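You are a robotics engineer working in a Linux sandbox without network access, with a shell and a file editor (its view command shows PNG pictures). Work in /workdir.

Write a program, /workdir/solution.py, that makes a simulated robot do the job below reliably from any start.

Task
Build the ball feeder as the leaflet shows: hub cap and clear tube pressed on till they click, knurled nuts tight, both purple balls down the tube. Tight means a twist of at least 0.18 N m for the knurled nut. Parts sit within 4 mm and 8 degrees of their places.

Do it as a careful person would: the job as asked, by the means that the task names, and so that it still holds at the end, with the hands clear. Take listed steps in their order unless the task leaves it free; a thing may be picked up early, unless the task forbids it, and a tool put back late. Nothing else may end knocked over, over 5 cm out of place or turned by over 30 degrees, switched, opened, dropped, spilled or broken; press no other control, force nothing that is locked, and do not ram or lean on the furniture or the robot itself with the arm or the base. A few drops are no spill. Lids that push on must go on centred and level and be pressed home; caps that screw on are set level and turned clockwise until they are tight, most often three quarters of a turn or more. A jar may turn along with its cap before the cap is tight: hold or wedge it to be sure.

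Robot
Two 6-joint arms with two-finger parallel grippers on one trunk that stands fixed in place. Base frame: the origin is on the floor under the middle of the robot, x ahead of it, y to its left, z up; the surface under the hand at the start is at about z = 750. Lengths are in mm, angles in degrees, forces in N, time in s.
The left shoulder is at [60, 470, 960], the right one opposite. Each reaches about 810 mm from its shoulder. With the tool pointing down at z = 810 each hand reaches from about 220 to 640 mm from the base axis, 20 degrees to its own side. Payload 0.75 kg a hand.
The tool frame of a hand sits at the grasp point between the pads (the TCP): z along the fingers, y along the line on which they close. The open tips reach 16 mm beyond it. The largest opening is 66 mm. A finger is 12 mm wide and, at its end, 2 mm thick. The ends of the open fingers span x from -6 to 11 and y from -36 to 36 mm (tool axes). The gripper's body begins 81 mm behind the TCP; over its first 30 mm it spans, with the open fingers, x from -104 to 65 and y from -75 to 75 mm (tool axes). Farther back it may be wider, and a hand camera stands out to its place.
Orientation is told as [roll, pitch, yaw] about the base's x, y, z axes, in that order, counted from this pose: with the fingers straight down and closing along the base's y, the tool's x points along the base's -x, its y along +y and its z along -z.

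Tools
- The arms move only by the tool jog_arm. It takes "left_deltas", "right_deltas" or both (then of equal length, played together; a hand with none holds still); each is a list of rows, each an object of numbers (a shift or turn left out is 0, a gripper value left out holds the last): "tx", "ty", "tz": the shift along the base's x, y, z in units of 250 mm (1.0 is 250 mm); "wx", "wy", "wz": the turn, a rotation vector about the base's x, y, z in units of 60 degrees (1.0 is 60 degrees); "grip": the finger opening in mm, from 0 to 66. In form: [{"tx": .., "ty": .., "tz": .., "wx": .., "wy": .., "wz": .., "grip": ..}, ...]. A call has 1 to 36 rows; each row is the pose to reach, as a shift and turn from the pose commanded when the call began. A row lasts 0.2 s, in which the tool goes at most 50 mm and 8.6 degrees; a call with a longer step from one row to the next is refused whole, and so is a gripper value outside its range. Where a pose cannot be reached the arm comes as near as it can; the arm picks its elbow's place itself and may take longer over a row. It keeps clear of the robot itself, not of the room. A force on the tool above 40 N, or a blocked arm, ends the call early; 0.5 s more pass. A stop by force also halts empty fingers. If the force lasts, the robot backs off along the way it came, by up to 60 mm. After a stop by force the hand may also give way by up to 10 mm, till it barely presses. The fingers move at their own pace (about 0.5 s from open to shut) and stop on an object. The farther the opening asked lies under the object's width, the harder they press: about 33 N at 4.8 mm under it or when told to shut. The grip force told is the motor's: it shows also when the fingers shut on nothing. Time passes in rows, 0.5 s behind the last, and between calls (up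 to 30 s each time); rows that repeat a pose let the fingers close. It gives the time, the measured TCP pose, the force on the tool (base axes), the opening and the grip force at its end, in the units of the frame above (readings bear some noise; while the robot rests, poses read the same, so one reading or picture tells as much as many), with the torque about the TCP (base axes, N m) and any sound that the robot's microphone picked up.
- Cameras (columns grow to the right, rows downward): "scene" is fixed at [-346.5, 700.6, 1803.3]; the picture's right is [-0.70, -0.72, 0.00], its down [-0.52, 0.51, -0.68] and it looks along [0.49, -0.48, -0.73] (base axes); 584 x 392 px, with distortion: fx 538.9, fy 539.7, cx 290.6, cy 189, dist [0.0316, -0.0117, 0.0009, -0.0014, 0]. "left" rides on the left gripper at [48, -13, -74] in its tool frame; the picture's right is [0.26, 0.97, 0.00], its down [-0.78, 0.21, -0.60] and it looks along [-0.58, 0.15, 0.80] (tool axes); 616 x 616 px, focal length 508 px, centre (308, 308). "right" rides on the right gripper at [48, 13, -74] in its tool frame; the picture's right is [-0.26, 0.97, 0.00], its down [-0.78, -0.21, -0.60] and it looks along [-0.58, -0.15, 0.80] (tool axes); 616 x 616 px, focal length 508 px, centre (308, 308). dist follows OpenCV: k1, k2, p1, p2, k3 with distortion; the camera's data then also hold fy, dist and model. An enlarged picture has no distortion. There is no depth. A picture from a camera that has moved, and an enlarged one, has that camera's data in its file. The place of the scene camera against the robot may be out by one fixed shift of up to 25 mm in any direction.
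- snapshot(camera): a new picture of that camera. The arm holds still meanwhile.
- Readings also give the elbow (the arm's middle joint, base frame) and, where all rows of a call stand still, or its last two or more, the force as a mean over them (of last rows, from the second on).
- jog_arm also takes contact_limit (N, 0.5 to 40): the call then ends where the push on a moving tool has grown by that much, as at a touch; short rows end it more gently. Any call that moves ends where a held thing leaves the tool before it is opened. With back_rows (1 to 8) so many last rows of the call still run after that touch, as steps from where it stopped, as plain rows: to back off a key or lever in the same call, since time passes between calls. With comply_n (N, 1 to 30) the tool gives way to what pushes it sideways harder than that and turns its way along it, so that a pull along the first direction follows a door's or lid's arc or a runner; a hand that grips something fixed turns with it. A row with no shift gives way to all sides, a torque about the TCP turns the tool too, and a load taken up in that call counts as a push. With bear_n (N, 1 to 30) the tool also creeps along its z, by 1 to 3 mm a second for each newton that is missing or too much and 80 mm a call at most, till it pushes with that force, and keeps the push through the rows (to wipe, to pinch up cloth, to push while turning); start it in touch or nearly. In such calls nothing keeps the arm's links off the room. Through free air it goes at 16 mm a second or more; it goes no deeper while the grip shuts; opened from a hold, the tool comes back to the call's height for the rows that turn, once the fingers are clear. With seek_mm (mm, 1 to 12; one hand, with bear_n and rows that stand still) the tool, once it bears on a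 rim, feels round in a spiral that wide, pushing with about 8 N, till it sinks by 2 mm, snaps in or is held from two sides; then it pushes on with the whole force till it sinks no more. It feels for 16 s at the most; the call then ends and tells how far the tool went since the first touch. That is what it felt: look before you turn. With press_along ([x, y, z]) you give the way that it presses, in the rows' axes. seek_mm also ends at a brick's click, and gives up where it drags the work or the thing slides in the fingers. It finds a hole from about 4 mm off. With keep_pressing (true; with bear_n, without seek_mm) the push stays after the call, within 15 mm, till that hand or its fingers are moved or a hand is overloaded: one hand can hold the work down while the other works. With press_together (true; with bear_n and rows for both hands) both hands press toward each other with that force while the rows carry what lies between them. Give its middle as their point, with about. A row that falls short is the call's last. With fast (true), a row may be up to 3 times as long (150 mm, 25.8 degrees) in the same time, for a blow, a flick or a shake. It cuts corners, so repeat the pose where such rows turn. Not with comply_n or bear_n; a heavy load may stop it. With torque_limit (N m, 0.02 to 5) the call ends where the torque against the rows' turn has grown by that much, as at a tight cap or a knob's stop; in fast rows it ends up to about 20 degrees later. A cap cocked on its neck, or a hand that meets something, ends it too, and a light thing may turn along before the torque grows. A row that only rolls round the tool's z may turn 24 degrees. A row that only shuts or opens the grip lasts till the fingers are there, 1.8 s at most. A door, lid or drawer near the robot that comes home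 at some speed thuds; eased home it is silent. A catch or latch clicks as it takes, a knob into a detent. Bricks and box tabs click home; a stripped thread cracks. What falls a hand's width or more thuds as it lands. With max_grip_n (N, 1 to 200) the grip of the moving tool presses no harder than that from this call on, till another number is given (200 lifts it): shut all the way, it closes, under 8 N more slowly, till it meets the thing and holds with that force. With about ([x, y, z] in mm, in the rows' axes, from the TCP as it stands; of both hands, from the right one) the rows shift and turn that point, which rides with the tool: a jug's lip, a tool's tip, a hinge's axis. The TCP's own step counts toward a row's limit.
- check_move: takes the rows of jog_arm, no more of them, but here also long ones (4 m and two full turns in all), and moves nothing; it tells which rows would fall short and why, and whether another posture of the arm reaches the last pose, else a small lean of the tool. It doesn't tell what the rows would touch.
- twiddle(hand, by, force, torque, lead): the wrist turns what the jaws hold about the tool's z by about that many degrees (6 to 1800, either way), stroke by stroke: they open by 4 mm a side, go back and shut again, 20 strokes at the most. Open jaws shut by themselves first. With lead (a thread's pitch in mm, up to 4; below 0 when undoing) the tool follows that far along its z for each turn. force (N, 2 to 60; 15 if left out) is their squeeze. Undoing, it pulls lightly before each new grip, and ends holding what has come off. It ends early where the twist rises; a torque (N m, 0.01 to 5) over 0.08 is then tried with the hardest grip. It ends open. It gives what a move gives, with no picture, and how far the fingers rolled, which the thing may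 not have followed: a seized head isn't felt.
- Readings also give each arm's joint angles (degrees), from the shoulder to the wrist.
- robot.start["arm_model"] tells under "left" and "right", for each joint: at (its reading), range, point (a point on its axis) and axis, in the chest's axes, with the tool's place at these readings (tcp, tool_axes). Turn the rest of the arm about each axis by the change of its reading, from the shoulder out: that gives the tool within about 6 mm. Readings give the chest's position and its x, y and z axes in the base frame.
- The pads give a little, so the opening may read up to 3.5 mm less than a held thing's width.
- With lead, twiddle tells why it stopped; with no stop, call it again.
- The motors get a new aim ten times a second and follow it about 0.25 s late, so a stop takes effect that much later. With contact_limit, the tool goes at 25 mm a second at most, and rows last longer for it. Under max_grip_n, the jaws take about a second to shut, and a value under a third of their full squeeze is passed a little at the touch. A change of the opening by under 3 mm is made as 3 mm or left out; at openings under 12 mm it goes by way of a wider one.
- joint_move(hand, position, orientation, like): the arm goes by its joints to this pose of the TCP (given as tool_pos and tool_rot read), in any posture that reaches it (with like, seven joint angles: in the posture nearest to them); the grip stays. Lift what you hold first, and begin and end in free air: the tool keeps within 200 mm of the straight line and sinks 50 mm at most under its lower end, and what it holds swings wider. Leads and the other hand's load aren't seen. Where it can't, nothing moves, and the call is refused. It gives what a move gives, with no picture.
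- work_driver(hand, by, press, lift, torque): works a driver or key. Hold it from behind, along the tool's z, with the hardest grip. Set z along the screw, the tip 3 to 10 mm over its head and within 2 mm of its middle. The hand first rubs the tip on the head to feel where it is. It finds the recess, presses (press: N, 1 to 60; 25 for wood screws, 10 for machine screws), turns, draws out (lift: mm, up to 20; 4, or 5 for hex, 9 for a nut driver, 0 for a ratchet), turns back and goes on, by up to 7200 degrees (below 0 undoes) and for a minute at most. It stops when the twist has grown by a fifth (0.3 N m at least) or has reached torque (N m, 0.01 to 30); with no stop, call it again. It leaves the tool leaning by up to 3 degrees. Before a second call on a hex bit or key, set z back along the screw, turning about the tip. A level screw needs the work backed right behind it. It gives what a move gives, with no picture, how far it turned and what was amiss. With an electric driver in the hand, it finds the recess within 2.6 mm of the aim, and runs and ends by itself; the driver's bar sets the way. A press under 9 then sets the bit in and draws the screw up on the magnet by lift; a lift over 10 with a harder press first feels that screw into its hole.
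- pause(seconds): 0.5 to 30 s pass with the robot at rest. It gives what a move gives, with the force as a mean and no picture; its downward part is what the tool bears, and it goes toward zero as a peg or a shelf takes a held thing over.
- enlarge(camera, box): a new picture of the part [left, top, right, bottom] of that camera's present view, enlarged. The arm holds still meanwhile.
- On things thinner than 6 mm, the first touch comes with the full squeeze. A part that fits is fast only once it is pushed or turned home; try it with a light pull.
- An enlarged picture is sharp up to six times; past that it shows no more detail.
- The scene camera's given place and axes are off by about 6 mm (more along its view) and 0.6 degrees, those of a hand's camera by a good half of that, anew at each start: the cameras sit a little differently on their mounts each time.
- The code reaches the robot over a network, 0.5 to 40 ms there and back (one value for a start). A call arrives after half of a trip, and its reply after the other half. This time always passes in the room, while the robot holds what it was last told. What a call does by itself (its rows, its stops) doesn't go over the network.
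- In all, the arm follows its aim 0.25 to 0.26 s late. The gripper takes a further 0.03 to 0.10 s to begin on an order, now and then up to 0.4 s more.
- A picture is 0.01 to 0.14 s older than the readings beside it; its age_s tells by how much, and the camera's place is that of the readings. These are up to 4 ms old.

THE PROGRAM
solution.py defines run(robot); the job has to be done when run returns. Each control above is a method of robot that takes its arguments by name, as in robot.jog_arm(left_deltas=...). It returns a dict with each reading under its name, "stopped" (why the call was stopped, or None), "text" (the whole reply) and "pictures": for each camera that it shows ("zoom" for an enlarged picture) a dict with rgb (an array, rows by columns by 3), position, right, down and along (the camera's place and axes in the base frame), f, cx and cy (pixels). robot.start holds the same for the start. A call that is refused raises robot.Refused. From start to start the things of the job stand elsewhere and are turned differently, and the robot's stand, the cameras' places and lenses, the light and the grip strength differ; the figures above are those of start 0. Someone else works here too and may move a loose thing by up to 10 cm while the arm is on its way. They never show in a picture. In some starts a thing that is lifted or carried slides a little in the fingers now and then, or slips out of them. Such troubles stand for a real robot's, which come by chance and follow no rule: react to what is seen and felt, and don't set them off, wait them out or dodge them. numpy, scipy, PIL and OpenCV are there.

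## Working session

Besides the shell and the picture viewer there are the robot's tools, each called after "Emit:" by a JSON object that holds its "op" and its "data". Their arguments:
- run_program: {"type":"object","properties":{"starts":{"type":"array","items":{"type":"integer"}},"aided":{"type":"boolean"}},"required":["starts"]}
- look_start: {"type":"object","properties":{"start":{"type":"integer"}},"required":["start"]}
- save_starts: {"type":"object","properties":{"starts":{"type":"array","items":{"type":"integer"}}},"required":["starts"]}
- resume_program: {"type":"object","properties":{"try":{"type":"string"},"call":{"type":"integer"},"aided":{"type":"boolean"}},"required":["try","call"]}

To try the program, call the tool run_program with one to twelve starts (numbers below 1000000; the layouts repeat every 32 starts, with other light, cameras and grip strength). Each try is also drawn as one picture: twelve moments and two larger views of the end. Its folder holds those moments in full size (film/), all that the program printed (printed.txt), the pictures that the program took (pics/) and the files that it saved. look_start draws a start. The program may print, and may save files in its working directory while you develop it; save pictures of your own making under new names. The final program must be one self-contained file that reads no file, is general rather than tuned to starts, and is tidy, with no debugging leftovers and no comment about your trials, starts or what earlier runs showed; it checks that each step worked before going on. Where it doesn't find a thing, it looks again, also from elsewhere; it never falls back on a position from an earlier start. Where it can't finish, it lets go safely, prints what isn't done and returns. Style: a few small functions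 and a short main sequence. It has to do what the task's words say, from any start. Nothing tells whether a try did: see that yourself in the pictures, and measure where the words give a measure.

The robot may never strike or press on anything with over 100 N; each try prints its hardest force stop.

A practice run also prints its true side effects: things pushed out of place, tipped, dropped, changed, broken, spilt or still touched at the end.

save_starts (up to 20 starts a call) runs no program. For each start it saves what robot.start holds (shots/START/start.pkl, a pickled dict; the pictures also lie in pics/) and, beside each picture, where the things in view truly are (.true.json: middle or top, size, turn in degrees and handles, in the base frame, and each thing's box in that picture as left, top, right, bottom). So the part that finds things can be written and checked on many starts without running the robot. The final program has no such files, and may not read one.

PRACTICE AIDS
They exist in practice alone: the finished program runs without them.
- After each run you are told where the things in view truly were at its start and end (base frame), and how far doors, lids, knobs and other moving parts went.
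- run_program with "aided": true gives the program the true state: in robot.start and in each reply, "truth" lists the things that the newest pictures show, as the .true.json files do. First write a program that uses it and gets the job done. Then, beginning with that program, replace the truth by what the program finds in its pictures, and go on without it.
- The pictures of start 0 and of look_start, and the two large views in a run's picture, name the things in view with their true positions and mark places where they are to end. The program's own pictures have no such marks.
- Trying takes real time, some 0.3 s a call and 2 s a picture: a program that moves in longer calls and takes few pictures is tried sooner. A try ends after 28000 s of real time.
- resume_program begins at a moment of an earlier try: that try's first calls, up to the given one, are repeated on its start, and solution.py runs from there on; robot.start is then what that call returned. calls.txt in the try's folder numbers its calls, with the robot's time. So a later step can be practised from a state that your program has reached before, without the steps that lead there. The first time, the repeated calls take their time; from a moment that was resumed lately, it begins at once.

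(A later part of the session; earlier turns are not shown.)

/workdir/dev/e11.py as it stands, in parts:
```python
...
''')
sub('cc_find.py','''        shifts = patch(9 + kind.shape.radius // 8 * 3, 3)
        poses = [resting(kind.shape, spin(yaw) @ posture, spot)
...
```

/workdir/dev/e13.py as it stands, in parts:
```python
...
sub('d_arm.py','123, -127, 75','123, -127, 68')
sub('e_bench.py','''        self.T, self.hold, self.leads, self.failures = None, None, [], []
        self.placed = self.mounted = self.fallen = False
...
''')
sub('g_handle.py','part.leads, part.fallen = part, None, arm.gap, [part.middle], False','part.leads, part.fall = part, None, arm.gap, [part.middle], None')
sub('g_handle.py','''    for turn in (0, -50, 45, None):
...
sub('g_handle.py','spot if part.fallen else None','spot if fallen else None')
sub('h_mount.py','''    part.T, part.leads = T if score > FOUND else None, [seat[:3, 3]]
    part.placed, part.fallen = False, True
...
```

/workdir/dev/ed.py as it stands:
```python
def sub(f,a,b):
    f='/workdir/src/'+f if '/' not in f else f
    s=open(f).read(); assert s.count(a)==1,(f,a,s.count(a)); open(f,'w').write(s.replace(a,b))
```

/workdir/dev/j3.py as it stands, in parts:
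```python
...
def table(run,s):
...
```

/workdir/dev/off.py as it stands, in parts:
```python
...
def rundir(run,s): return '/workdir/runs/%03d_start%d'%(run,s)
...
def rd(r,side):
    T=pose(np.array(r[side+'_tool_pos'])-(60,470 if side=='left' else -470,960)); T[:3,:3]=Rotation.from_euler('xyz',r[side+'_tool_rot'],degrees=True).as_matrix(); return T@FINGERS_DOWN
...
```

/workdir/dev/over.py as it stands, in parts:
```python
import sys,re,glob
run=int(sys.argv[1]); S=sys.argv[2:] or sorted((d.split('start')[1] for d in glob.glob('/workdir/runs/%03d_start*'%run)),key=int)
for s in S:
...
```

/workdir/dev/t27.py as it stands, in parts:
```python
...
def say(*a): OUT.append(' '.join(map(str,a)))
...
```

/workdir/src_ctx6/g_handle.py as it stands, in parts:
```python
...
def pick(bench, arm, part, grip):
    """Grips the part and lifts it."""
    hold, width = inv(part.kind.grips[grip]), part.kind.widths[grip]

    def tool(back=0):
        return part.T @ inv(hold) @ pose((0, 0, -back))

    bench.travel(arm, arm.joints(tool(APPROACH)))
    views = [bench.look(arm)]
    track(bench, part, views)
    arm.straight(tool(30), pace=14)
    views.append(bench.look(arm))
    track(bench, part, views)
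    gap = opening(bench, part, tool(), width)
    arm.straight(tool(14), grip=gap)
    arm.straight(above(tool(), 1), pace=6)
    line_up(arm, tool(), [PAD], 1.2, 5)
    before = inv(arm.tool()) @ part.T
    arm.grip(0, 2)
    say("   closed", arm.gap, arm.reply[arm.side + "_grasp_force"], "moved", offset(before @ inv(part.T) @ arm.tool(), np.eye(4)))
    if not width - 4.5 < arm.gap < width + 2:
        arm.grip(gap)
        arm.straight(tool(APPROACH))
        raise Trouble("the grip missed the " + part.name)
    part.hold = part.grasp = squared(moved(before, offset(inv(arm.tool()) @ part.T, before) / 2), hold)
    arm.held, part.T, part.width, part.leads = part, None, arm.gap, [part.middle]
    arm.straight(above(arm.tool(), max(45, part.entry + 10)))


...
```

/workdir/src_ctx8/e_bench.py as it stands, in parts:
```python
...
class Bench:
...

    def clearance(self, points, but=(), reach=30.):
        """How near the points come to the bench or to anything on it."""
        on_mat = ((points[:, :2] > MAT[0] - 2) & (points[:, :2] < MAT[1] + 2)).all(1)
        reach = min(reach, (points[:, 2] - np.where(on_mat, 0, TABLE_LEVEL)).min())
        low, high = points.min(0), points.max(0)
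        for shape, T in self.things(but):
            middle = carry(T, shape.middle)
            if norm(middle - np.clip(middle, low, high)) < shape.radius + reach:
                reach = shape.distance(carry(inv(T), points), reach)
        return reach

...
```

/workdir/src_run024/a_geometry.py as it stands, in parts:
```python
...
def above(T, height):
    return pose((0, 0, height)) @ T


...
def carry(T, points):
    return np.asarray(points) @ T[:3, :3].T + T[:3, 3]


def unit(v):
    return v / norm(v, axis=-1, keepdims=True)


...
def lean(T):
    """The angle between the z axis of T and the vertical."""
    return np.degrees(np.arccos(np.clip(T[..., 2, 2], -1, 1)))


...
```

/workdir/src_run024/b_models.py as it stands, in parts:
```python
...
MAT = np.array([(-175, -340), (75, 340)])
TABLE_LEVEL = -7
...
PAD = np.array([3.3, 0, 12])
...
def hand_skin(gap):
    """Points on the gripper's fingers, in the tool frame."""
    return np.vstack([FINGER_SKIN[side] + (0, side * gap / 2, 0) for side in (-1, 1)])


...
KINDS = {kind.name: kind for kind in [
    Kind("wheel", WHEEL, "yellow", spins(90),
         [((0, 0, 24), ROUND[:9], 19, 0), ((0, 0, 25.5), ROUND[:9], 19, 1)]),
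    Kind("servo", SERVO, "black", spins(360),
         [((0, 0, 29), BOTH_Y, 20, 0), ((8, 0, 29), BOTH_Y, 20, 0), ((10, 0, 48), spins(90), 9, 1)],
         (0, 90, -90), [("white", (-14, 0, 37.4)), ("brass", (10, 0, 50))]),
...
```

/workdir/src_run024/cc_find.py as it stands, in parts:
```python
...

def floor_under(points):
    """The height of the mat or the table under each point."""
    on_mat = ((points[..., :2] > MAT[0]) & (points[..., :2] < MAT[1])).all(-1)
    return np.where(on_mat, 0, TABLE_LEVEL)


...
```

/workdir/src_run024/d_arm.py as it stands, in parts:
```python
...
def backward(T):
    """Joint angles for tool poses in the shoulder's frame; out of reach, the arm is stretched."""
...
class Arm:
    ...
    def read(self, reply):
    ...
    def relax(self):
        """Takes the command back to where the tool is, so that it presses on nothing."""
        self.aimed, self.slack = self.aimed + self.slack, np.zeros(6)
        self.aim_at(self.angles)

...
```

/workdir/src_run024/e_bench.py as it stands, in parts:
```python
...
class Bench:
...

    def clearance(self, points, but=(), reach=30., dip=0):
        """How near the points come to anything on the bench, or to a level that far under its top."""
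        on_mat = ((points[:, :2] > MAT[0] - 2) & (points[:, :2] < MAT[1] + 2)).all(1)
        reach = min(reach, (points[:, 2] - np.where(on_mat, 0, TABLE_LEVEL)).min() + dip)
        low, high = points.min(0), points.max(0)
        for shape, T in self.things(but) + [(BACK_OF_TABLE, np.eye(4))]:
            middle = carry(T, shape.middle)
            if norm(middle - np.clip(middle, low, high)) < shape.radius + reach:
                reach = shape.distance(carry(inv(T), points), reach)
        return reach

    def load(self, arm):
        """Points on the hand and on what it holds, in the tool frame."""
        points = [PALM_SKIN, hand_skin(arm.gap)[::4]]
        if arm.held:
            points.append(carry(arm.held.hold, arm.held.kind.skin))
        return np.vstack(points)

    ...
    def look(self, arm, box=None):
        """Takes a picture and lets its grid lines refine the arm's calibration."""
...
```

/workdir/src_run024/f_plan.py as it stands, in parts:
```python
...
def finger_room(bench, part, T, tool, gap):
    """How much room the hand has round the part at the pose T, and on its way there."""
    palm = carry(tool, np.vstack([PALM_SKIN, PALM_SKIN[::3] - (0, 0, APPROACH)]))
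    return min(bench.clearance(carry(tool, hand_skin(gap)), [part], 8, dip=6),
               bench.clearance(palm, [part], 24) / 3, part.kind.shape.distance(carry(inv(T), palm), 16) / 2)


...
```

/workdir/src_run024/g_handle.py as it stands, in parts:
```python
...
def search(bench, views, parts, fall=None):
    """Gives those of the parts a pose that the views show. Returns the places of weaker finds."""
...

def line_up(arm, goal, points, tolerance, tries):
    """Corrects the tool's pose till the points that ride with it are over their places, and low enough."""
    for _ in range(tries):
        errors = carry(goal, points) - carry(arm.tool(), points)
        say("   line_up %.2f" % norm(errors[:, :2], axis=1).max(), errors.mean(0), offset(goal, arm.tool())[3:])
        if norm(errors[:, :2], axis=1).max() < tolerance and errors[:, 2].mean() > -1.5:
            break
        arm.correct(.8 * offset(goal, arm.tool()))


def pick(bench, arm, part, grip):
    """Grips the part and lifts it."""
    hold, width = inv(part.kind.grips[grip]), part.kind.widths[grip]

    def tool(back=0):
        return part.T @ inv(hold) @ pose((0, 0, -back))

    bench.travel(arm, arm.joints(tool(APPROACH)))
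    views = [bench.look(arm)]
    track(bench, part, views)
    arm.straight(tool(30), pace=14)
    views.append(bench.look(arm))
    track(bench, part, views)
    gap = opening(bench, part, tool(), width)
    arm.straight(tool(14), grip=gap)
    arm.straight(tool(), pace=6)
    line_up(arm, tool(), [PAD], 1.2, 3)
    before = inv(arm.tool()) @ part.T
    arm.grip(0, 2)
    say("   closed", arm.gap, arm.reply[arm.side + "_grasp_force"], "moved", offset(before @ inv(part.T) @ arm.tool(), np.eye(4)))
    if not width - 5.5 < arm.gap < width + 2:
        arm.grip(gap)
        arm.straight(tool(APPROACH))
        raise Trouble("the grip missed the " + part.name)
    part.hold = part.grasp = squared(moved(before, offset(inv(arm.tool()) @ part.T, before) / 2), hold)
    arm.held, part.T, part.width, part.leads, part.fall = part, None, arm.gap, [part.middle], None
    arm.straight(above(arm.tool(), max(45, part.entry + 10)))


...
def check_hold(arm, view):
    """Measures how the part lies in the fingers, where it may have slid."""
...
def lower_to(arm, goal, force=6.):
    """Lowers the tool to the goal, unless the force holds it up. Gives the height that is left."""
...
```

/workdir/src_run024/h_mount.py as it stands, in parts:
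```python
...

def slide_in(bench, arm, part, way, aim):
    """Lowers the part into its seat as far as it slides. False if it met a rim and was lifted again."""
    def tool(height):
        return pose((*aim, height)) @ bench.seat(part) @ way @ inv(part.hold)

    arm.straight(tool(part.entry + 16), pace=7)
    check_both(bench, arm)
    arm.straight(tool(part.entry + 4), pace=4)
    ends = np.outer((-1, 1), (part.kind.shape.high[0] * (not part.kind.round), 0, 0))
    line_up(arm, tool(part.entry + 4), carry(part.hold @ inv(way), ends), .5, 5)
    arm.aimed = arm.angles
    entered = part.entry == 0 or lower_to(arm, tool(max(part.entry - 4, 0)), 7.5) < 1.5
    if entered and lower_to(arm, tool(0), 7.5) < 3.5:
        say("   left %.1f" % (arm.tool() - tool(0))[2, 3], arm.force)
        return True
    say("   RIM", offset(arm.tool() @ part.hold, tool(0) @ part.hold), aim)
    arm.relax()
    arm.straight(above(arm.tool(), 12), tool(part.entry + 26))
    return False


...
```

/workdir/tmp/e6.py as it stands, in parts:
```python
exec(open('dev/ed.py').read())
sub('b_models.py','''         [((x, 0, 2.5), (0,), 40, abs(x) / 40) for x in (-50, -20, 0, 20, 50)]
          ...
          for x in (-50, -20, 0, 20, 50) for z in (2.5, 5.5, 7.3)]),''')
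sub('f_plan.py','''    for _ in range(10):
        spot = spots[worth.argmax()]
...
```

```bash
cd /workdir; grep "PROBE\|BEAR\|near\|TROUBLE\|Error" runs/025_start2/log.txt | cut -c1-700; grep "turned" runs/025_start2/log.txt | tail -5 | cut -c1-170
```

```text
 348  668.2 ===== near (2110.0, 0.0)
 365  692.6 PROBE 5 base 0.0 start 2111 t0.01 | 5>2116 t0.04 f2 z-0.0 | 10>2120 t0.00 f2 z-0.0 | 15>2125 t0.03 f7 z-0.0 | 19>2130 t0.05 f8 z-0.1 | 25>2135 t0.03 f6 z-0.1 | 30>2140 t0.06 f7 z-0.1 | 35>2145 t0.08 f2 z-0.1 | 39>2149 t0.05 f6 z-0.1 | 44>2154 t0.06 f5 z-0.2 | 49>2159 t0.07 f5 z-0.3 | 54>2162 t0.09 f4 z-0.3 | 59>2163 t0.03 f6 z-0.8
 386  720.3 PROBE 5 base 0.0 start 2162 t0.00 | 4>2165 t0.11 f5 z-0.0 | 9>2170 t0.12 f4 z-0.0 | 13>2173 t0.17 f4 z-0.2 | 18>2176 t0.21 f6 z-0.5 | 23>2180 t0.28 f3 z-0.4 | 28>2183 t0.26 f6 z-0.8 | 34>2183 t0.18 f9 z-0.6 | 39>2184 t0.17 f3 z-0.9 | 44>2184 t0.09 f4 z-1.4 | 50>2184 t0.04 f4 z-1.7 | 54>2184 t0.15 f2 z-1.9 | 58>2185 t0.24 f8 z-2.2
 405  744.3 PROBE 5 base 1.0 start 2186 t0.03 | 3>2186 t0.29 f4 z-0.0 | 8>2186 t0.20 f2 z-0.1 | 14>2187 t0.14 f2 z-0.2 | 19>2187 t0.09 f1 z-0.6 | 24>2187 t0.12 f1 z-0.7 | 28>2187 t0.21 f2 z-1.0 | 33>2187 t0.29 f2 z-1.3 | 38>2188 t0.23 f3 z-1.4 | 44>2189 t0.07 f3 z-1.5 | 49>2194 t0.08 f1 z-1.5 | 54>2198 t0.05 f8 z-1.6 | 59>2203 t0.08 f2 z-1.7
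 417  765.0 BEAR (2204.0, 1.0)
 424  775.0 BEAR (2204.0, 1.0)
 433  791.8 BEAR (2207.0, 1.0)
 440  801.8 BEAR (2207.0, 1.0)
 452  818.1 PROBE 5 base 1.0 start 2208 t0.01 | 4>2212 t0.13 f6 z-0.1 | 9>2216 t0.11 f9 z-0.1 | 14>2221 t0.15 f9 z-0.1 | 19>2226 t0.11 f2 z0.0 | 24>2231 t0.13 f9 z-0.4 | 29>2236 t0.14 f7 z-0.3 | 34>2241 t0.09 f3 z-0.3 | 39>2246 t0.14 f6 z-0.4
 475  850.5 PROBE -6 base 1.0 start 2246 t-0.08 | -4>2246 t-0.21 f6 z-0.2 | -11>2245 t-0.15 f8 z-0.6 | -17>2245 t-0.12 f4 z-0.8 | -23>2245 t-0.10 f1 z-0.9 | -28>2245 t-0.25 f1 z-0.8 | -34>2245 t-0.27 f2 z-0.8 | -41>2245 t-0.18 f2 z-1.0 | -47>2245 t-0.10 f1 z-1.0 | -53>2245 t-0.10 f2 z-1.1 | -58>2245 t-0.21 f1 z-1.2 | -64>2244 t-0.24 f-0 z-1.3 | -70>2244 t-0.21 f1 z-1.4 | -77>2244 t-0.08 f2 z-1.7 | -83>2244 t-0.06 f4 z-1.8
 497  878.7 PROBE -6 base 1.0 start 2244 t0.03 | -5>2239 t-0.13 f5 z-0.2 | -11>2233 t-0.12 f5 z-0.1 | -17>2227 t-0.13 f6 z-0.1 | -23>2221 t-0.11 f3 z-0.0 | -29>2215 t-0.09 f3 z-0.0 | -35>2209 t-0.10 f4 z0.1 | -41>2203 t-0.11 f4 z0.1 | -47>2197 t-0.13 f5 z0.1 | -53>2191 t-0.07 f9 z0.1 | -59>2185 t-0.05 f4 z0.1 | -66>2179 t-0.06 f3 z0.1 | -71>2173 t-0.02 f3 z0.1 | -77>2167 t-0.03 f3 z0.1 | -84>2160 t-0.04 f6 z0.1
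 345  664.0    turned  {'comply_n': 2, 'torque_limit': 0.3} [ 0.03 -1.25 -1.96] [-4.4  2.7 10.5] [ 0.06 -0.02  0.02] about nut 0.01
 414  761.6    turned  {'torque_limit': 0.4} [ 1.96 -0.95 -4.73] [-2.4  1.8  5.5] [ 0.   -0.07  0.27] about nut 0.27
 421  771.6    turned  {'torque_limit': 0.4} [ 3.73 -1.78 -2.56] [-0.9  1.   8. ] [0.13 0.05 0.28] about nut 0.28
 430  788.4    turned  {'torque_limit': 0.4} [ 1.6  -0.53 -5.2 ] [-1.5  1.4  9.4] [0.17 0.03 0.13] about nut 0.13
 437  798.4    turned  {'torque_limit': 0.4} [ 3.16 -1.15 -3.45] [-0.4  1.   6.7] [0.15 0.07 0.25] about nut 0.25
```

```bash
cd /workdir; python3 - <<'E'
import pickle,collections
rec=pickle.load(open('/workdir/runs/025_start2/rec.pkl','rb'))
print(collections.Counter(str(r.get('heard')) for n,name,kw,r in rec['calls']))
print(sorted(rec['calls'][-1][3].keys()))
for n,name,kw,r in rec['calls']:
    if (392<=n<=405 or 443<=n<=452 or 460<=n<=468 or 482<=n<=497) and name=='jog_arm':
        T=[t for t in r['truth'] if t['name']=='knurled nut' and t['centre'][2]>840]; B=[t for t in r['truth'] if t['name']=='tube bridge']
        print(n,r['left_tool_pos'],r['left_tool_rot'],r['left_contact_force'],r['left_ft_torque'],r['left_finger_gap'],r['left_grasp_force'],[(t['yaw'],t['tilt']) for t in T+B])
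E
```

```text
Counter({'None': 247})
['chest axes', 'chest position', "left joints allow a turn about the tool's z of", 'left_contact_force', 'left_elbow', 'left_finger_gap', 'left_ft_torque', 'left_grasp_force', 'left_joint angles', 'left_tool_pos', 'left_tool_rot', 'right_contact_force', 'right_elbow', 'right_finger_gap', 'right_ft_torque', 'right_grasp_force', 'right_joint angles', 'right_tool_pos', 'right_tool_rot', 'stopped', 'text', 'time_s', 'truth']
392 [474.0, 118.9, 860.9] [-1.6, -0.8, -39.4] [0.9, -1.4, 1.0] [0.05, 0.07, 0.0] 46.5 0.1 [(-140.0, 0), (90.0, 0)]
393 [474.1, 119.4, 860.2] [-1.8, -0.7, -39.3] [0.5, -1.8, 5.4] [0.13, 0.04, 0.03] 24.4 26.7 [(-140.0, 0), (90.0, 0)]
394 [474.2, 119.4, 860.2] [-2.1, -0.8, -42.3] [-1.4, 0.4, 4.2] [0.1, -0.1, 0.29] 24.6 26.6 [(-140.0, 0), (90.0, 0)]
395 [473.9, 119.4, 860.1] [-2.0, -1.0, -47.4] [-4.1, 2.9, 2.4] [-0.06, -0.08, 0.2] 24.9 26.9 [(-140.0, 0), (90.0, 0)]
396 [473.6, 119.5, 860.0] [-1.8, -1.0, -52.9] [-3.6, 2.7, 2.3] [-0.04, -0.12, 0.14] 24.9 27.0 [(-141.0, 0), (90.0, 0)]
397 [473.3, 119.7, 859.6] [-1.8, -1.2, -58.7] [-3.6, 3.1, 1.3] [-0.06, -0.07, 0.09] 24.6 26.8 [(-141.0, 0), (90.0, 0)]
398 [473.2, 119.4, 859.5] [-1.7, -1.4, -63.3] [-3.9, 1.6, 1.0] [-0.13, -0.11, 0.12] 24.4 26.5 [(-141.0, 0), (90.0, 0)]
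399 [473.1, 119.5, 859.2] [-1.6, -1.5, -67.4] [-2.9, 1.5, 1.6] [-0.12, -0.06, 0.21] 24.4 26.7 [(-141.0, 0), (90.0, 0)]
400 [473.2, 119.3, 858.9] [-1.4, -1.6, -72.2] [-1.4, 0.1, 2.0] [0.01, 0.05, 0.29] 24.6 27.0 [(-141.0, 0), (90.0, 0)]
401 [473.0, 119.3, 858.8] [-1.2, -1.7, -77.5] [-2.1, 0.7, 2.8] [-0.03, -0.12, 0.23] 24.9 27.0 [(-142.0, 0), (90.0, 0)]
402 [472.9, 119.0, 858.7] [-1.0, -1.9, -83.5] [-1.9, 0.9, 2.8] [-0.02, -0.26, 0.07] 24.9 26.8 [(-143.0, 0), (90.0, 0)]
403 [472.7, 119.0, 858.7] [-1.0, -2.0, -88.4] [-2.0, 1.7, 0.9] [-0.13, -0.22, 0.08] 24.9 27.0 [(-148.0, 0), (90.0, 0)]
404 [472.8, 119.0, 858.6] [-0.7, -2.1, -93.3] [3.5, -2.2, 8.3] [0.15, 0.07, 0.05] 24.9 26.9 [(-152.0, 0), (90.0, 0)]
405 [472.5, 119.2, 858.5] [-0.5, -2.1, -98.4] [-0.8, 0.5, 1.5] [-0.03, -0.31, 0.08] 24.9 27.3 [(-157.0, 0), (90.0, 0)]
443 [473.7, 118.6, 858.6] [-2.2, -0.7, -39.5] [0.2, 0.0, 0.5] [0.08, 0.09, -0.02] 46.2 0.1 [(-161.0, 0), (90.0, 0)]
444 [474.7, 119.6, 858.6] [-2.3, -0.7, -39.4] [-2.7, 2.6, 4.4] [-0.03, -0.04, 0.01] 24.9 27.1 [(-162.0, 0), (90.0, 0)]
445 [474.7, 119.5, 858.5] [-2.3, -0.8, -43.8] [-2.2, 1.7, 5.7] [0.08, -0.18, 0.13] 24.9 27.4 [(-166.0, 0), (90.0, 0)]
446 [474.7, 119.3, 858.5] [-2.2, -1.0, -48.4] [0.8, -2.0, 9.0] [0.18, 0.08, 0.11] 24.9 26.7 [(-170.0, 0), (90.0, 0)]
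447 [474.5, 119.2, 858.5] [-2.0, -1.1, -53.5] [1.3, -0.8, 8.6] [0.2, 0.05, 0.15] 24.9 27.0 [(-175.0, 0), (90.0, 0)]
448 [474.2, 119.2, 858.6] [-2.0, -1.2, -58.3] [-3.2, 2.7, 1.6] [-0.07, -0.15, 0.11] 24.9 27.4 [(180.0, 0), (90.0, 0)]
449 [474.1, 119.2, 858.2] [-1.9, -1.4, -63.4] [1.9, -0.7, 9.1] [0.19, -0.01, 0.13] 24.9 27.2 [(175.0, 0), (90.0, 0)]
450 [473.9, 119.1, 858.3] [-1.7, -1.5, -68.1] [-1.2, 1.3, 6.6] [-0.04, 0.11, 0.14] 24.9 26.8 [(170.0, 0), (90.0, 0)]
451 [473.6, 119.1, 858.3] [-1.6, -1.6, -73.4] [-2.5, 2.9, 3.2] [0.01, -0.3, 0.09] 24.9 27.1 [(165.0, 0), (90.0, 0)]
452 [473.6, 119.1, 858.2] [-1.5, -1.8, -78.2] [-1.1, 1.6, 6.1] [0.08, -0.33, 0.14] 24.9 26.6 [(160.0, 0), (90.0, 0)]
460 [471.5, 118.2, 863.0] [1.0, -2.2, -119.2] [-0.3, -0.1, 1.0] [0.03, -0.05, -0.02] 45.9 0.0 [(160.0, 0), (90.0, 0)]
461 [471.3, 118.3, 862.9] [0.9, -2.1, -119.3] [0.1, 1.0, 4.9] [-0.02, 0.02, -0.08] 24.4 27.0 [(160.0, 0), (90.0, 0)]
462 [471.4, 117.9, 862.7] [0.9, -2.2, -115.0] [2.1, -1.3, 5.7] [0.07, 0.09, -0.21] 24.9 27.7 [(160.0, 0), (90.0, 0)]
463 [471.7, 117.9, 862.3] [0.4, -2.1, -108.7] [0.7, 0.2, 7.9] [0.09, 0.06, -0.15] 24.9 27.1 [(161.0, 0), (90.0, 0)]
464 [471.9, 117.6, 862.1] [0.3, -2.2, -102.1] [2.1, -1.3, 4.1] [0.07, 0.05, -0.12] 24.9 26.7 [(161.0, 0), (90.0, 0)]
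465 [472.2, 117.9, 862.0] [0.1, -2.2, -96.2] [-0.1, 1.4, 0.9] [0.03, 0.05, -0.1] 24.4 26.9 [(161.0, 0), (90.0, 0)]
466 [472.5, 118.0, 862.1] [0.0, -2.0, -91.1] [1.0, 0.8, 0.9] [0.06, 0.09, -0.25] 24.4 26.7 [(161.0, 0), (90.0, 0)]
467 [472.7, 118.1, 862.1] [-0.2, -2.0, -85.5] [0.0, 1.0, 1.7] [0.03, 0.08, -0.27] 24.6 27.0 [(161.0, 0), (90.0, 0)]
468 [473.2, 118.7, 861.8] [-0.6, -1.7, -78.7] [0.6, -0.2, 2.2] [0.07, 0.1, -0.18] 24.9 27.2 [(161.0, 0), (90.0, 0)]
482 [470.8, 119.1, 858.3] [0.5, -1.8, -119.2] [0.4, 0.5, 2.9] [0.02, 0.08, 0.0] 46.2 0.1 [(162.0, 0), (90.0, 0)]
483 [471.6, 118.7, 858.3] [0.7, -1.7, -119.2] [-2.5, 1.0, 5.2] [-0.07, -0.06, 0.03] 24.4 27.2 [(162.0, 0), (90.0, 0)]
484 [471.8, 118.6, 858.1] [0.6, -1.8, -114.1] [2.1, -0.5, 5.4] [0.15, -0.03, -0.13] 24.4 27.0 [(167.0, 0), (90.0, 0)]
485 [472.0, 118.6, 858.2] [0.4, -1.9, -108.3] [1.8, -1.5, 4.8] [0.14, 0.11, -0.12] 24.4 27.4 [(173.0, 0), (90.0, 0)]
486 [472.0, 118.7, 858.2] [0.3, -2.0, -102.4] [2.2, -1.7, 6.5] [0.17, 0.1, -0.13] 24.4 27.4 [(179.0, 0), (90.0, 0)]
487 [472.1, 118.7, 858.3] [0.1, -2.0, -96.0] [0.7, 0.8, 3.0] [-0.02, 0.22, -0.11] 24.4 26.9 [(-175.0, 0), (90.0, 0)]
488 [472.4, 118.7, 858.3] [-0.1, -2.0, -90.1] [-1.0, 1.9, 2.6] [-0.13, 0.07, -0.09] 24.4 26.8 [(-169.0, 0), (90.0, 0)]
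489 [472.8, 118.6, 858.4] [-0.3, -2.0, -83.9] [2.0, -0.7, 4.1] [0.15, 0.11, -0.1] 24.4 26.8 [(-163.0, 0), (90.0, 0)]
490 [472.9, 118.7, 858.4] [-0.5, -2.0, -78.0] [-0.6, 0.9, 4.3] [-0.07, 0.14, -0.11] 24.4 26.8 [(-157.0, 0), (90.0, 0)]
491 [473.3, 118.7, 858.4] [-0.8, -1.8, -72.1] [0.8, 0.7, 5.4] [0.13, -0.09, -0.13] 24.4 26.9 [(-151.0, 0), (90.0, 0)]
492 [473.6, 118.8, 858.4] [-1.0, -1.7, -65.9] [2.8, -1.5, 9.1] [0.19, 0.1, -0.07] 24.4 27.6 [(-145.0, 0), (90.0, 0)]
493 [473.7, 118.9, 858.4] [-1.2, -1.6, -59.8] [-1.1, 2.4, 3.8] [-0.3, 0.03, -0.05] 24.4 27.1 [(-139.0, 0), (90.0, 0)]
494 [473.9, 119.1, 858.4] [-1.4, -1.5, -53.6] [-2.2, 1.9, 2.6] [-0.14, -0.07, -0.06] 24.4 27.3 [(-133.0, 0), (90.0, 0)]
495 [474.1, 119.2, 858.4] [-1.5, -1.3, -47.8] [-3.0, 2.5, 2.9] [-0.2, 0.04, -0.02] 24.4 26.9 [(-127.0, 0), (90.0, 0)]
496 [474.3, 119.6, 858.4] [-1.7, -1.1, -41.8] [-2.6, 1.7, 3.4] [-0.14, -0.09, -0.03] 24.4 27.6 [(-121.0, 0), (90.0, 0)]
497 [474.5, 119.7, 858.4] [-1.8, -0.9, -35.5] [0.5, 0.0, 6.0] [-0.14, 0.03, -0.04] 24.4 27.3 [(-114.0, 0), (90.0, 0)]
```

```bash
cd /workdir; python3 - <<'E'
import re,glob
for run,s in ((24,2),(24,3),(24,6),(24,7),(24,11),(24,14)):
    L=open('/workdir/runs/%03d_start%d/log.txt'%(run,s),errors='replace').read().split('\n'); cur=None; seq=[]; out=[]
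    for l in L:
        w=l.split()
        if len(w)<3: continue
        if w[2]=='=====':
            if any('R' in o for o in out): print(s,cur,'\n   '+'\n   '.join(out))
            cur=w[3]; out=[]; seq=[]
        f=lambda: re.search(r'\[(.*?)\]',l).group(1).split()
        if w[2]=='plan': out.append(l[12:140])
        if w[2]=='hold': h='h(%s)'%','.join('%.1f'%float(f()[i]) for i in (0,2,4))
        if w[2]=='lower': seq.append('(%s)'%','.join('%.1f'%float(x) for x in f()))
        if w[2] in('RIM','left'): out.append(('R ' if w[2]=='RIM' else 'ok ')+h+' '+seq[0]+seq[1 if len(seq)>1 else 0]+seq[-1]+(l[l.rindex('('):] if w[2]=='RIM' else '')); seq=[]
        if w[2]=='review': out.append('rv '+l[l.rindex('['):])
E
```

```text
2 tube 
   plan tube cost 2.1 [('right', [0.0, 0.0, 30.0], 'tilts', [40, 50], array([33., -1., 84.]))]
   R h(-0.0,-0.8,-0.2) (0.4,-0.3,7.0)(1.0,-0.2,1.7)(1.2,-0.4,4.4)(0, 0)
   R h(-0.0,-0.9,-0.2) (0.0,0.4,6.5)(0.2,0.2,1.4)(0.5,0.3,4.3)(0, 0)
   ok h(-0.0,-0.9,-0.3) (0.0,0.1,8.2)(0.3,-0.2,-2.6)(0.3,-0.2,0.4)
   rv [-0.37 -0.13 -0.62  0.01 -0.01  0.06]
3 servo 
   plan servo cost 1.1 [('left', [8.0, 0.0, 29.0], 'tilts', [20, 20], array([ 0., 10., 18.]))]
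   R h(-0.6,-0.3,-0.3) (0.1,-0.9,8.6)(0.9,-1.4,2.9)(2.2,-2.4,2.7)(0, 0)
   ok h(-0.7,-0.3,-0.2) (-0.4,-0.0,7.7)(0.5,0.2,2.6)(0.6,1.4,-0.4)
   rv [-0.21  0.25 -0.16  0.06 -0.03  0.26]
3 nut 
   plan nut cost 1.0 [('left', [0.0, 0.0, 7.5], 'tilts', [25, 25], array([33., 62., 90.]))]
   R h(0.0,0.0,-0.3) (-0.1,0.4,7.9)(0.5,-0.0,3.6)(0.5,-0.0,3.6)(0, 0)
   R h(-0.0,0.0,-0.3) (-0.2,0.7,7.0)(0.0,0.2,4.7)(0.0,0.2,4.7)(0, 0)
   R h(1.0,0.9,0.8) (-0.3,-1.6,9.0)(-0.3,-1.0,4.0)(-0.3,-1.0,4.0)(0, 0)
   R h(0.9,0.8,1.1) (-0.9,-0.1,7.9)(0.2,-0.8,4.1)(0.2,-0.8,4.1)(0, 0)
   R h(0.8,0.4,-0.1) (-1.0,-0.6,6.8)(-0.4,-0.7,4.8)(-0.4,-0.7,4.8)(0.9, 0)
   ok h(0.8,0.5,0.4) (-0.2,-0.4,7.6)(-0.4,-0.7,-0.1)(-0.4,-0.5,0.8)
   rv [-0.43  0.51 -0.44  0.   -0.   -0.02]
3 nut 
   plan nut cost 0.9 [('right', [0.0, 0.0, 7.5], 'tilts', [20, 20], array([ 39., -56.,  90.]))]
   R h(0.3,0.1,0.8) (1.0,1.2,8.9)(0.8,1.0,3.5)(0.8,1.0,3.5)(0, 0)
   R h(0.3,0.1,1.0) (-0.4,0.8,8.2)(1.0,0.2,2.7)(1.0,0.2,2.7)(0, 0)
   ok h(0.3,0.1,1.2) (-0.6,-0.3,6.4)(0.1,-0.6,-0.2)(0.5,-0.9,-0.1)
   rv [ 0.03  0.23  0.21  0.    0.01 -0.04]
3 tube 
   plan tube cost 2.7 [('left', [0.0, 0.0, 30.0], 'tilts', [30, 60], array([37., -8., 84.]))]
   R h(0.5,-0.4,0.2) (-0.0,0.0,5.3)(-0.2,-0.3,1.4)(0.1,-0.6,3.9)(0, 0)
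   ok h(0.4,-0.4,0.2) (-0.2,0.6,5.5)(-0.5,0.5,0.8)(-0.3,0.5,0.1)
   rv [ 0.08  0.03 -0.64  0.01 -0.02 -0.07]
6 shelf 
   plan shelf cost 6.0 [('right', [54.0, 0.0, -0.5], 'tilts', [30, 30], array([32.,  0., 51.]))]
   R h(0.6,0.3,-2.8) (-0.5,-0.8,5.0)(-0.5,-1.0,1.2)(0.1,-0.3,10.9)(0, 0)
6 wheel 
   plan wheel cost 3.2 [('left', [0.0, 0.0, 25.5], 'tilts', [45, 45], array([  5., -11.,  57.]))]
   R h(-0.0,1.0,-0.2) (-0.2,0.2,8.9)(1.2,0.9,-0.5)(4.3,-1.5,14.0)(0, 0)
   R h(0.3,-0.3,0.2) (-0.6,-1.6,10.2)(0.7,-0.9,-1.8)(5.8,-1.2,12.8)(0, 0)
   ok h(-0.0,-0.0,1.1) (-0.0,-0.7,7.2)(0.4,-0.8,-0.9)(0.0,0.3,-0.2)
   rv [-0.72  0.47  0.03  0.06  0.11 -0.09]
6 tube 
   plan tube cost 2.4 [('left', [0.0, 0.0, 40.0], 'tilts', [30, 60], array([ 38., -10.,  84.]))]
   R h(0.1,-0.1,-0.3) (0.0,0.1,8.7)(1.1,-0.8,4.9)(1.6,-1.6,4.9)(0, 0)
   R h(-0.0,-0.1,-0.2) (-0.1,0.2,8.6)(0.7,-1.1,4.7)(1.2,-1.3,4.7)(0, 0)
   R h(0.3,0.0,-0.2) (-0.9,-0.7,7.1)(-0.4,-0.9,4.4)(1.7,-1.4,4.4)(0, 0)
   R h(0.8,0.1,-0.5) (0.1,0.1,8.8)(-0.4,-0.5,2.9)(-0.4,-0.5,2.9)(0, 0)
   R h(0.1,-0.2,0.2) (-0.1,-0.2,8.5)(0.2,-1.2,4.8)(1.7,-1.9,4.7)(0.9, 0)
   ok h(0.0,-0.2,0.3) (-0.6,0.3,9.1)(-0.7,0.1,-0.5)(-0.6,-0.4,2.1)
   rv [-0.04  0.06  0.02 -0.   -0.   -0.28]
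7 chute 
   plan chute cost 1.3 [('right', [0.0, -12.0, 13.0], 'tilts', [5, 5], array([-22., -37.,  18.]))]
   R h(0.0,-0.0,-0.7) (0.1,-0.1,7.3)(0.9,0.8,2.7)(0.9,0.8,2.7)(0, 0)
   R h(-0.0,-0.2,-1.1) (-0.2,0.2,8.0)(0.8,1.7,2.8)(0.8,1.7,2.8)(0, 0)
   R h(-0.0,-0.2,-1.7) (-0.3,0.0,7.8)(0.2,0.2,1.8)(0.2,0.2,1.8)(0, 0)
   R h(-0.1,-0.2,0.9) (0.1,1.0,7.0)(1.1,2.0,2.9)(1.1,2.0,2.9)(0, 0)
   R h(-0.1,-0.2,0.0) (0.6,0.7,8.1)(1.6,1.6,2.9)(1.6,1.6,2.9)(0.9, 0)
   ok h(-0.0,-0.4,-0.7) (-0.2,0.1,6.7)(0.7,-0.7,-0.4)(0.7,-0.7,-0.4)
   rv [-0.34  0.44  0.16  0.05 -0.01 -0.16]
11 cap 
   plan cap cost 0.6 [('left', [0.0, 0.0, 8.0], 'tilts', [5, 5], array([-0.,  0., 87.]))]
   R h(0.9,0.1,0.5) (-2.9,3.3,6.1)(-3.0,3.5,5.8)(-1.2,2.5,5.3)(0, 0)
14 chute 
   plan chute cost 6.2 [('left', [0.0, 0.0, 13.0], 'tilts', [10, 10], array([-120.,  100.,    0.])), ('left', [0.0, -12.0, 13.0], '
   plan chute cost 1.2 [('left', [0.0, -12.0, 13.0], 'tilts', [5, 5], array([-22., -37.,  18.]))]
   R h(-0.5,0.4,-2.6) (-0.2,0.6,12.2)(0.5,0.3,0.6)(0.2,-0.5,2.9)(0, 0)
   R h(-0.4,0.1,-2.2) (0.0,0.0,9.1)(0.3,-0.3,3.5)(0.3,-0.3,3.5)(0, 0)
   R h(-0.4,0.2,-2.0) (-0.1,-0.1,7.0)(0.4,-0.3,2.5)(0.4,-0.3,2.5)(0, 0)
   R h(-0.8,0.7,-5.0) (-0.2,0.5,6.5)(0.6,-0.3,3.0)(0.6,-0.3,3.0)(0, 0)
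   R h(-0.7,0.5,-4.7) (-0.2,0.0,6.4)(0.6,-0.9,3.7)(0.6,-0.9,3.7)(0.9, 0)
   ok h(-0.7,0.5,-4.8) (0.3,-0.3,8.1)(0.5,-1.2,-0.1)(0.5,-1.2,-0.1)
   rv [ 0.28 -0.36 -0.33  0.06  0.01  0.01]
```

```bash
cd /workdir; export OMP_NUM_THREADS=1; cat > dev/t33.py <<'E'
exec(open('/workdir/dev/off.py').read())
rows=[]
for run,S in ((24,(2,3,6,7,11,14)),(23,(2,6,7,11,12,14))):
  for s in S:
    d=rundir(run,s); rec=pickle.load(open(d+'/rec.pkl','rb')); C={n:(kw,r) for n,name,kw,r in rec['calls']}
    L=[l for l in open(d+'/log.txt',errors='replace') if 'line_up' in l or '=====' in l]; prev=None; cur=None; k=0
    for l in L:
        w=l.split(); n=int(w[0])
        if w[2]=='=====': cur=w[3]; continue
        e=np.array(re.search(r'\[(.*?)\]',l).group(1).split(),float)
        k=k+1 if prev and prev[0]==n-1 else 0
        if k and cur!='tighten':
            kw,r=C[n]; side='left' if 'left_deltas' in kw else 'right'; T=rd(r,side); q=backward(T); u=unit(T[:2,3]); v=np.array([-u[1],u[0]])
            dq=backward(above(T,10))-q; p=prev[1]
            rows.append([k,q[2],dq[1],dq[2],dq[4],180-lean(T),p[:2]@u,e[:2]@u,p[:2]@v,e[:2]@v,p[2],e[2],r[side+'_contact_force'][2]])
        prev=(n,e)
R=np.array(rows); R=R[R[:,12]<6]; print(len(R))
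def st(m,name):
    A=R[m]
    if len(A)<5: return
    o='%-22s n=%3d'%(name,len(A))
    for nm,i in (('rad',6),('tan',8),('z',10)):
        g=(A[:,i]@A[:,i+1])/(A[:,i]@A[:,i]); o+=' | %s before %.2f after %.2f slope %.2f'%(nm,A[:,i].std(),A[:,i+1].std(),g)
    print(o)
st(R[:,0]==1,'first'); st(R[:,0]>1,'later')
for a,b in ((30,45),(45,55),(55,70),(70,90),(90,160)): st((R[:,0]>1)&(R[:,1]>a)&(R[:,1]<=b),'elbow %d-%d'%(a,b))
for a,b in ((0,.15),(.15,.4),(.4,.8),(.8,9)): st((R[:,0]>1)&(abs(R[:,3])>a)&(abs(R[:,3])<=b),'d elbow %.2f-%.2f'%(a,b))
for a,b in ((-9,-.2),(-.2,0),(0,.2),(.2,9)): st((R[:,0]>1)&(R[:,3]>a)&(R[:,3]<=b),'signed %.2f-%.2f'%(a,b))
E
python3 dev/t33.py
```

```text
689
first                  n=232 | rad before 1.32 after 1.27 slope -0.22 | tan before 0.93 after 1.05 slope 0.02 | z before 1.96 after 1.78 slope -0.23
later                  n=457 | rad before 1.18 after 1.08 slope -0.37 | tan before 1.06 after 0.86 slope 0.37 | z before 1.93 after 1.84 slope -0.28
elbow 30-45            n= 44 | rad before 1.10 after 0.89 slope -0.26 | tan before 1.22 after 0.93 slope 0.53 | z before 2.30 after 2.10 slope -0.17
elbow 45-55            n=266 | rad before 1.04 after 0.96 slope -0.38 | tan before 1.04 after 0.87 slope 0.38 | z before 2.05 after 1.97 slope -0.33
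elbow 55-70            n= 72 | rad before 1.19 after 0.94 slope -0.37 | tan before 1.04 after 0.87 slope 0.40 | z before 1.73 after 1.50 slope -0.28
elbow 70-90            n= 33 | rad before 1.13 after 1.54 slope -0.98 | tan before 1.01 after 0.70 slope 0.22 | z before 1.20 after 1.71 slope -0.62
elbow 90-160           n= 37 | rad before 1.64 after 1.27 slope -0.41 | tan before 0.98 after 0.77 slope 0.04 | z before 0.87 after 0.82 slope -0.26
d elbow 0.00-0.15      n= 18 | rad before 2.06 after 2.49 slope -0.94 | tan before 1.27 after 0.90 slope 0.30 | z before 1.88 after 1.84 slope -0.41
d elbow 0.15-0.40      n= 52 | rad before 1.44 after 0.95 slope -0.32 | tan before 1.01 after 0.83 slope 0.22 | z before 1.46 after 1.26 slope -0.31
d elbow 0.40-0.80      n=164 | rad before 1.09 after 0.90 slope -0.22 | tan before 1.04 after 0.83 slope 0.36 | z before 1.76 after 1.57 slope -0.21
d elbow 0.80-9.00      n=221 | rad before 1.00 after 1.00 slope -0.31 | tan before 1.06 after 0.88 slope 0.41 | z before 2.08 after 2.08 slope -0.35
signed -9.00--0.20     n=427 | rad before 1.07 after 0.96 slope -0.27 | tan before 1.04 after 0.86 slope 0.37 | z before 1.90 after 1.83 slope -0.29
signed -0.20-0.00      n= 18 | rad before 1.93 after 2.03 slope -0.65 | tan before 1.31 after 0.91 slope 0.38 | z before 2.62 after 2.15 slope -0.06
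signed 0.00-0.20       n=  9 | rad before 2.50 after 2.43 slope -0.81 | tan before 1.06 after 0.84 slope -0.12 | z before 1.99 after 1.90 slope -0.34
```

```bash
cd /workdir; export OMP_NUM_THREADS=1; cat > dev/t34.py <<'E'
exec(open('/workdir/dev/off.py').read())
rows=[]
for run in map(int,sys.argv[1:]):
  for d in glob.glob('/workdir/runs/%03d_start*'%run):
    rec=pickle.load(open(d+'/rec.pkl','rb')); C={n:(kw,r) for n,name,kw,r in rec['calls']}
    L=[l for l in open(d+'/log.txt',errors='replace') if re.search('line_up|=====| lower | RIM | left -?\d',l)]
    for i,l in enumerate(L[:-2]):
        w=l.split()
        if w[2]=='=====': cur=w[3]
        if w[2]=='line_up' and L[i+1].split()[2]=='lower' and L[i+2].split()[2]=='lower':
            a,b=(np.array(re.search(r'\[(.*?)\]',x).group(1).split(),float) for x in L[i+1:i+3]); n=int(L[i+2].split()[0])
            kw,r=C[n]; side='left' if 'left_deltas' in kw else 'right'; T=rd(r,side); q=backward(T); u=unit(T[:2,3]); v=np.array([-u[1],u[0]])*(1 if side=='left' else -1)
            res=[x.split()[2] for x in L[i+2:] if x.split()[2] in('RIM','left')][:1]
            rows.append([a[:2]@u,a[:2]@v,(b-a)[:2]@u,(b-a)[:2]@v,(b-a)[2],r[side+'_contact_force'][2],res==['left'],list(KINDS).index(cur),q[2]])
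R=np.array(rows); F=R[R[:,5]<4]; print(len(R),len(F),'drift rad',F[:,2].mean(),F[:,2].std(),'tan',F[:,3].mean(),F[:,3].std()); G=R[R[:,5]>=4]; print('contact',G[:,2:4].mean(0),G[:,2:4].std(0))
print('corr with start error',np.corrcoef(F[:,0],F[:,2])[0,1],np.corrcoef(F[:,1],F[:,3])[0,1],'with dz',np.corrcoef(F[:,4],F[:,2])[0,1])
for k,name in enumerate(KINDS):
    A=R[R[:,7]==k]; e=norm(A[:,:2],axis=1)
    print(name,len(A),' '.join('%s-%s:%d/%d'%(a,b,A[(e>=a)&(e<b),6].sum(),((e>=a)&(e<b)).sum()) for a,b in((0,.5),(.5,.9),(.9,1.4),(1.4,9))))
E
python3 dev/t34.py 23 24
```

```text
207 113 drift rad -0.045432826935986825 0.6277620469676778 tan 0.026948020627683297 0.5232215190468054
contact [0.73 0.05] [0.68 0.42]
corr with start error -0.40028272166601686 -0.4101135180173516 with dz 0.5019057286514721
wheel 13 0-0.5:6/7 0.5-0.9:3/3 0.9-1.4:0/0 1.4-9:2/3
servo 16 0-0.5:7/7 0.5-0.9:3/4 0.9-1.4:1/1 1.4-9:3/4
chute 39 0-0.5:9/25 0.5-0.9:3/7 0.9-1.4:1/6 1.4-9:0/1
shelf 13 0-0.5:5/5 0.5-0.9:5/5 0.9-1.4:1/3 1.4-9:0/0
bridge 12 0-0.5:3/3 0.5-0.9:2/3 0.9-1.4:4/5 1.4-9:1/1
cap 13 0-0.5:7/7 0.5-0.9:4/4 0.9-1.4:1/1 1.4-9:0/1
nut 31 0-0.5:15/16 0.5-0.9:4/5 0.9-1.4:5/8 1.4-9:0/2
ball 18 0-0.5:12/12 0.5-0.9:3/3 0.9-1.4:1/1 1.4-9:2/2
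tube 52 0-0.5:4/30 0.5-0.9:3/15 0.9-1.4:2/4 1.4-9:0/3/workdir/dev/t34.py:6: SyntaxWarning: invalid escape sequence '\d'
  L=[l for l in open(d+'/log.txt',errors='replace') if re.search('line_up|=====| lower | RIM | left -?\d',l)]
```

```bash
cd /workdir; export OMP_NUM_THREADS=1; python3 - <<'E'
exec(open('dev/ed.py').read())
sub('cc_find.py','''def floor_under(points):
    """The height of the mat or the table under each point."""
    on_mat = ((points[..., :2] > MAT[0]) & (points[..., :2] < MAT[1])).all(-1)
    return np.where(on_mat, 0, TABLE_LEVEL)
''','''def floor_under(points, margin=0):
    """The height of the mat or the table under each point."""
    on_mat = ((points[..., :2] > MAT[0] - margin) & (points[..., :2] < MAT[1] + margin)).all(-1)
    return np.where(on_mat, 0, TABLE_LEVEL)


def elevation(points):
    """How near the points come to the mat or the table."""
    return (points[:, 2] - floor_under(points, 2)).min()
''')
sub('e_bench.py','''    def clearance(self, points, but=(), reach=30., dip=0):
        """How near the points come to anything on the bench, or to a level that far under its top."""
        on_mat = ((points[:, :2] > MAT[0] - 2) & (points[:, :2] < MAT[1] + 2)).all(1)
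        reach = min(reach, (points[:, 2] - np.where(on_mat, 0, TABLE_LEVEL)).min() + dip)
        low, high''','''    def clearance(self, points, but=(), reach=30.):
        """How near the points come to the bench or to anything on it."""
        return self.distance(points, but, min(reach, elevation(points)))

    def distance(self, points, but, reach):
        """How near the points come to the things on the bench; reach if they stay farther off."""
        low, high''')
sub('f_plan.py','''    return min(bench.clearance(carry(tool, hand_skin(gap)), [part], 8, dip=6),
''','''    fingers = carry(tool, hand_skin(gap))
    return min(bench.distance(fingers, [part], np.interp(elevation(fingers), (-3, 0, 1.3), (.8, 2, 8))),
''')
sub('g_handle.py','''def line_up(arm, goal, points, tolerance, tries):
    """Corrects the tool's pose till the points that ride with it are over their places, and low enough."""
    for _ in range(tries):
        errors''','''def line_up(arm, goal, points, tolerance, tries, leeway=1.5):
    """Corrects the tool's pose till the points that ride with it are over their places.

    They may stay too high by the leeway, or where the hand stands on something.
    """
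    for attempt in range(tries):
        if arm.force[2] > 9:
            goal = above(goal, max(0, arm.tool()[2, 3] + .5 - goal[2, 3]))
            arm.relax()
        errors''')
sub('g_handle.py','''< tolerance and errors[:, 2].mean() > -1.5:''','''< tolerance * (1 + attempt / 6) and errors[:, 2].mean() > -leeway:''')
sub('g_handle.py','''line_up(arm, tool(), [PAD], 1.2, 3)''','''line_up(arm, tool(), [PAD], 1.2, 5)''')
sub('h_mount.py','''def slide_in(bench''','''def has_entered(bench, arm, part, way, ends):
    """Lowers the part just into its seat. A long one that catches at one end only tips in the fingers."""
    seat, long = bench.seat(part) @ way, part.entry > 40
    if lower_to(arm, above(seat, max(part.entry - 4 - 2 * long, 0)) @ inv(part.hold), 7.5) > 1.5:
        return False
    if long:
        check_hold(arm, bench.look(arm))
    say("   ends", carry(arm.tool() @ part.hold @ inv(way), ends)[:, 2] - seat[2, 3] - part.entry)
    return not long or carry(arm.tool() @ part.hold @ inv(way), ends)[:, 2].max() < seat[2, 3] + part.entry - 2


def slide_in(bench''')
sub('h_mount.py','''ends), .5, 5)''','''ends), .5, 8, leeway=4)''')
sub('h_mount.py','''    entered = part.entry == 0 or lower_to(arm, tool(max(part.entry - 4, 0)), 7.5) < 1.5
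''','''    entered = part.entry == 0 or has_entered(bench, arm, part, way, ends)
''')
E
grep -n "dip" src/*.py; cat dev/t27.py | head -30; cat dev/t12.py | head -40
```

```text
# planner on recombined layouts: other base place, random calibration error, lying parts turned at random
import sys; A=sys.argv[1:]; sys.argv=['x']
exec(open('/workdir/dev/t12.py').read())
OUT=[]
def say(*a): OUT.append(' '.join(map(str,a)))
def setup(k):
    rng=np.random.default_rng(k); s=k%16; bench=mock(s)
    o=np.array([rng.choice([390,390,440,490,540,540]),rng.choice([-140,-90,-40,10,60]),757])
    for arm in bench.arms:
        arm.calibration[12:15]=arm.shoulder-o; arm.calibration[:6]=rng.uniform(-3,3,6)
    for p in bench.parts:
        if p.name in('tube','cap','servo','chute'):
            m=p.middle; p.T=pose(m)@spin(rng.uniform(0,360))@pose(-m)@p.T
        if p.name=='ball' and -135<p.middle[0]<-90 and 200<p.middle[1]<305: p.T=above(p.T,8)
    return bench,o
for k in (range(int(A[0]),int(A[1])) if len(A)>1 else ()):
    bench,o=setup(k)
    for p in bench.parts:
        try:
            plan(bench,p)
            if float(OUT[-1].split()[3])>11: print(k,o[:2],p.middle.round(),round(lean(p.T)),OUT[-1].replace('array','')[5:200])
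        except Trouble as e: print(k,o[:2],p.middle.round(),round(lean(p.T)),'!!',e)
        p.T=bench.seat(p); p.mounted=p.placed=True
        if p.name=='ball': p.T=None
        if p.name=='nut':
            p.T=above(p.T,-6.5)
            try:
                stroke_plan(bench,p)
                if float(OUT[-1].split()[1])>2.8: print(k,o[:2],OUT[-1][:60])
            except Trouble as e: print(k,o[:2],'!!',e)
# offline planner test with the true layouts
exec(open('/workdir/dev/off.py').read())
import lay
NAMES={'servo':'servo','chute':'ball chute','shelf':'shelf plate','wheel':'pocket wheel','cap':'hub cap','bridge':'tube bridge','nut':'knurled nut','tube':'clear tube','ball':'purple ball'}
class R: pass
def mock(s):
    r=R(); r.start=pickle.load(open('/workdir/shots/%d/start.pkl'%s,'rb')); bench=Bench(r); TT=lay.things(s); b=[t for t in TT if t['name']=='feeder base'][0]['centre']; o=np.array([b[0],b[1],757])
    for arm in bench.arms: arm.calibration[12:15]=arm.shoulder-o
    for p in bench.parts:
        c=[t for t in TT if t['name']==NAMES[p.name]]
        if not c: p.T=resting(p.kind.shape,np.eye(4),(-150,0)); continue
        t=c[0]; TT.remove(t); tilt=t['tilt']
        turn=spin(t['yaw']+(90 if p.name in('tube',) else 0))@pose(turn=(tilt if tilt>10 else 0,0,0))
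        p.T=resting(p.kind.shape,turn,np.array(t['centre'])-o)
        if p.name=='shelf': p.T=above(p.T,8)
    return bench
if __name__=='__main__':
  for s in map(int,sys.argv[1:]):
    bench=mock(s); print('start',s)
    for p in bench.parts:
        t0=time.time()
        try: plan(bench,p)
        except Trouble as e: print('  !!',e)
        if time.time()-t0>1: print('   %.1fs'%(time.time()-t0))
        p.T=bench.seat(p); p.mounted=True
        if p.name=='ball': p.T=None
```

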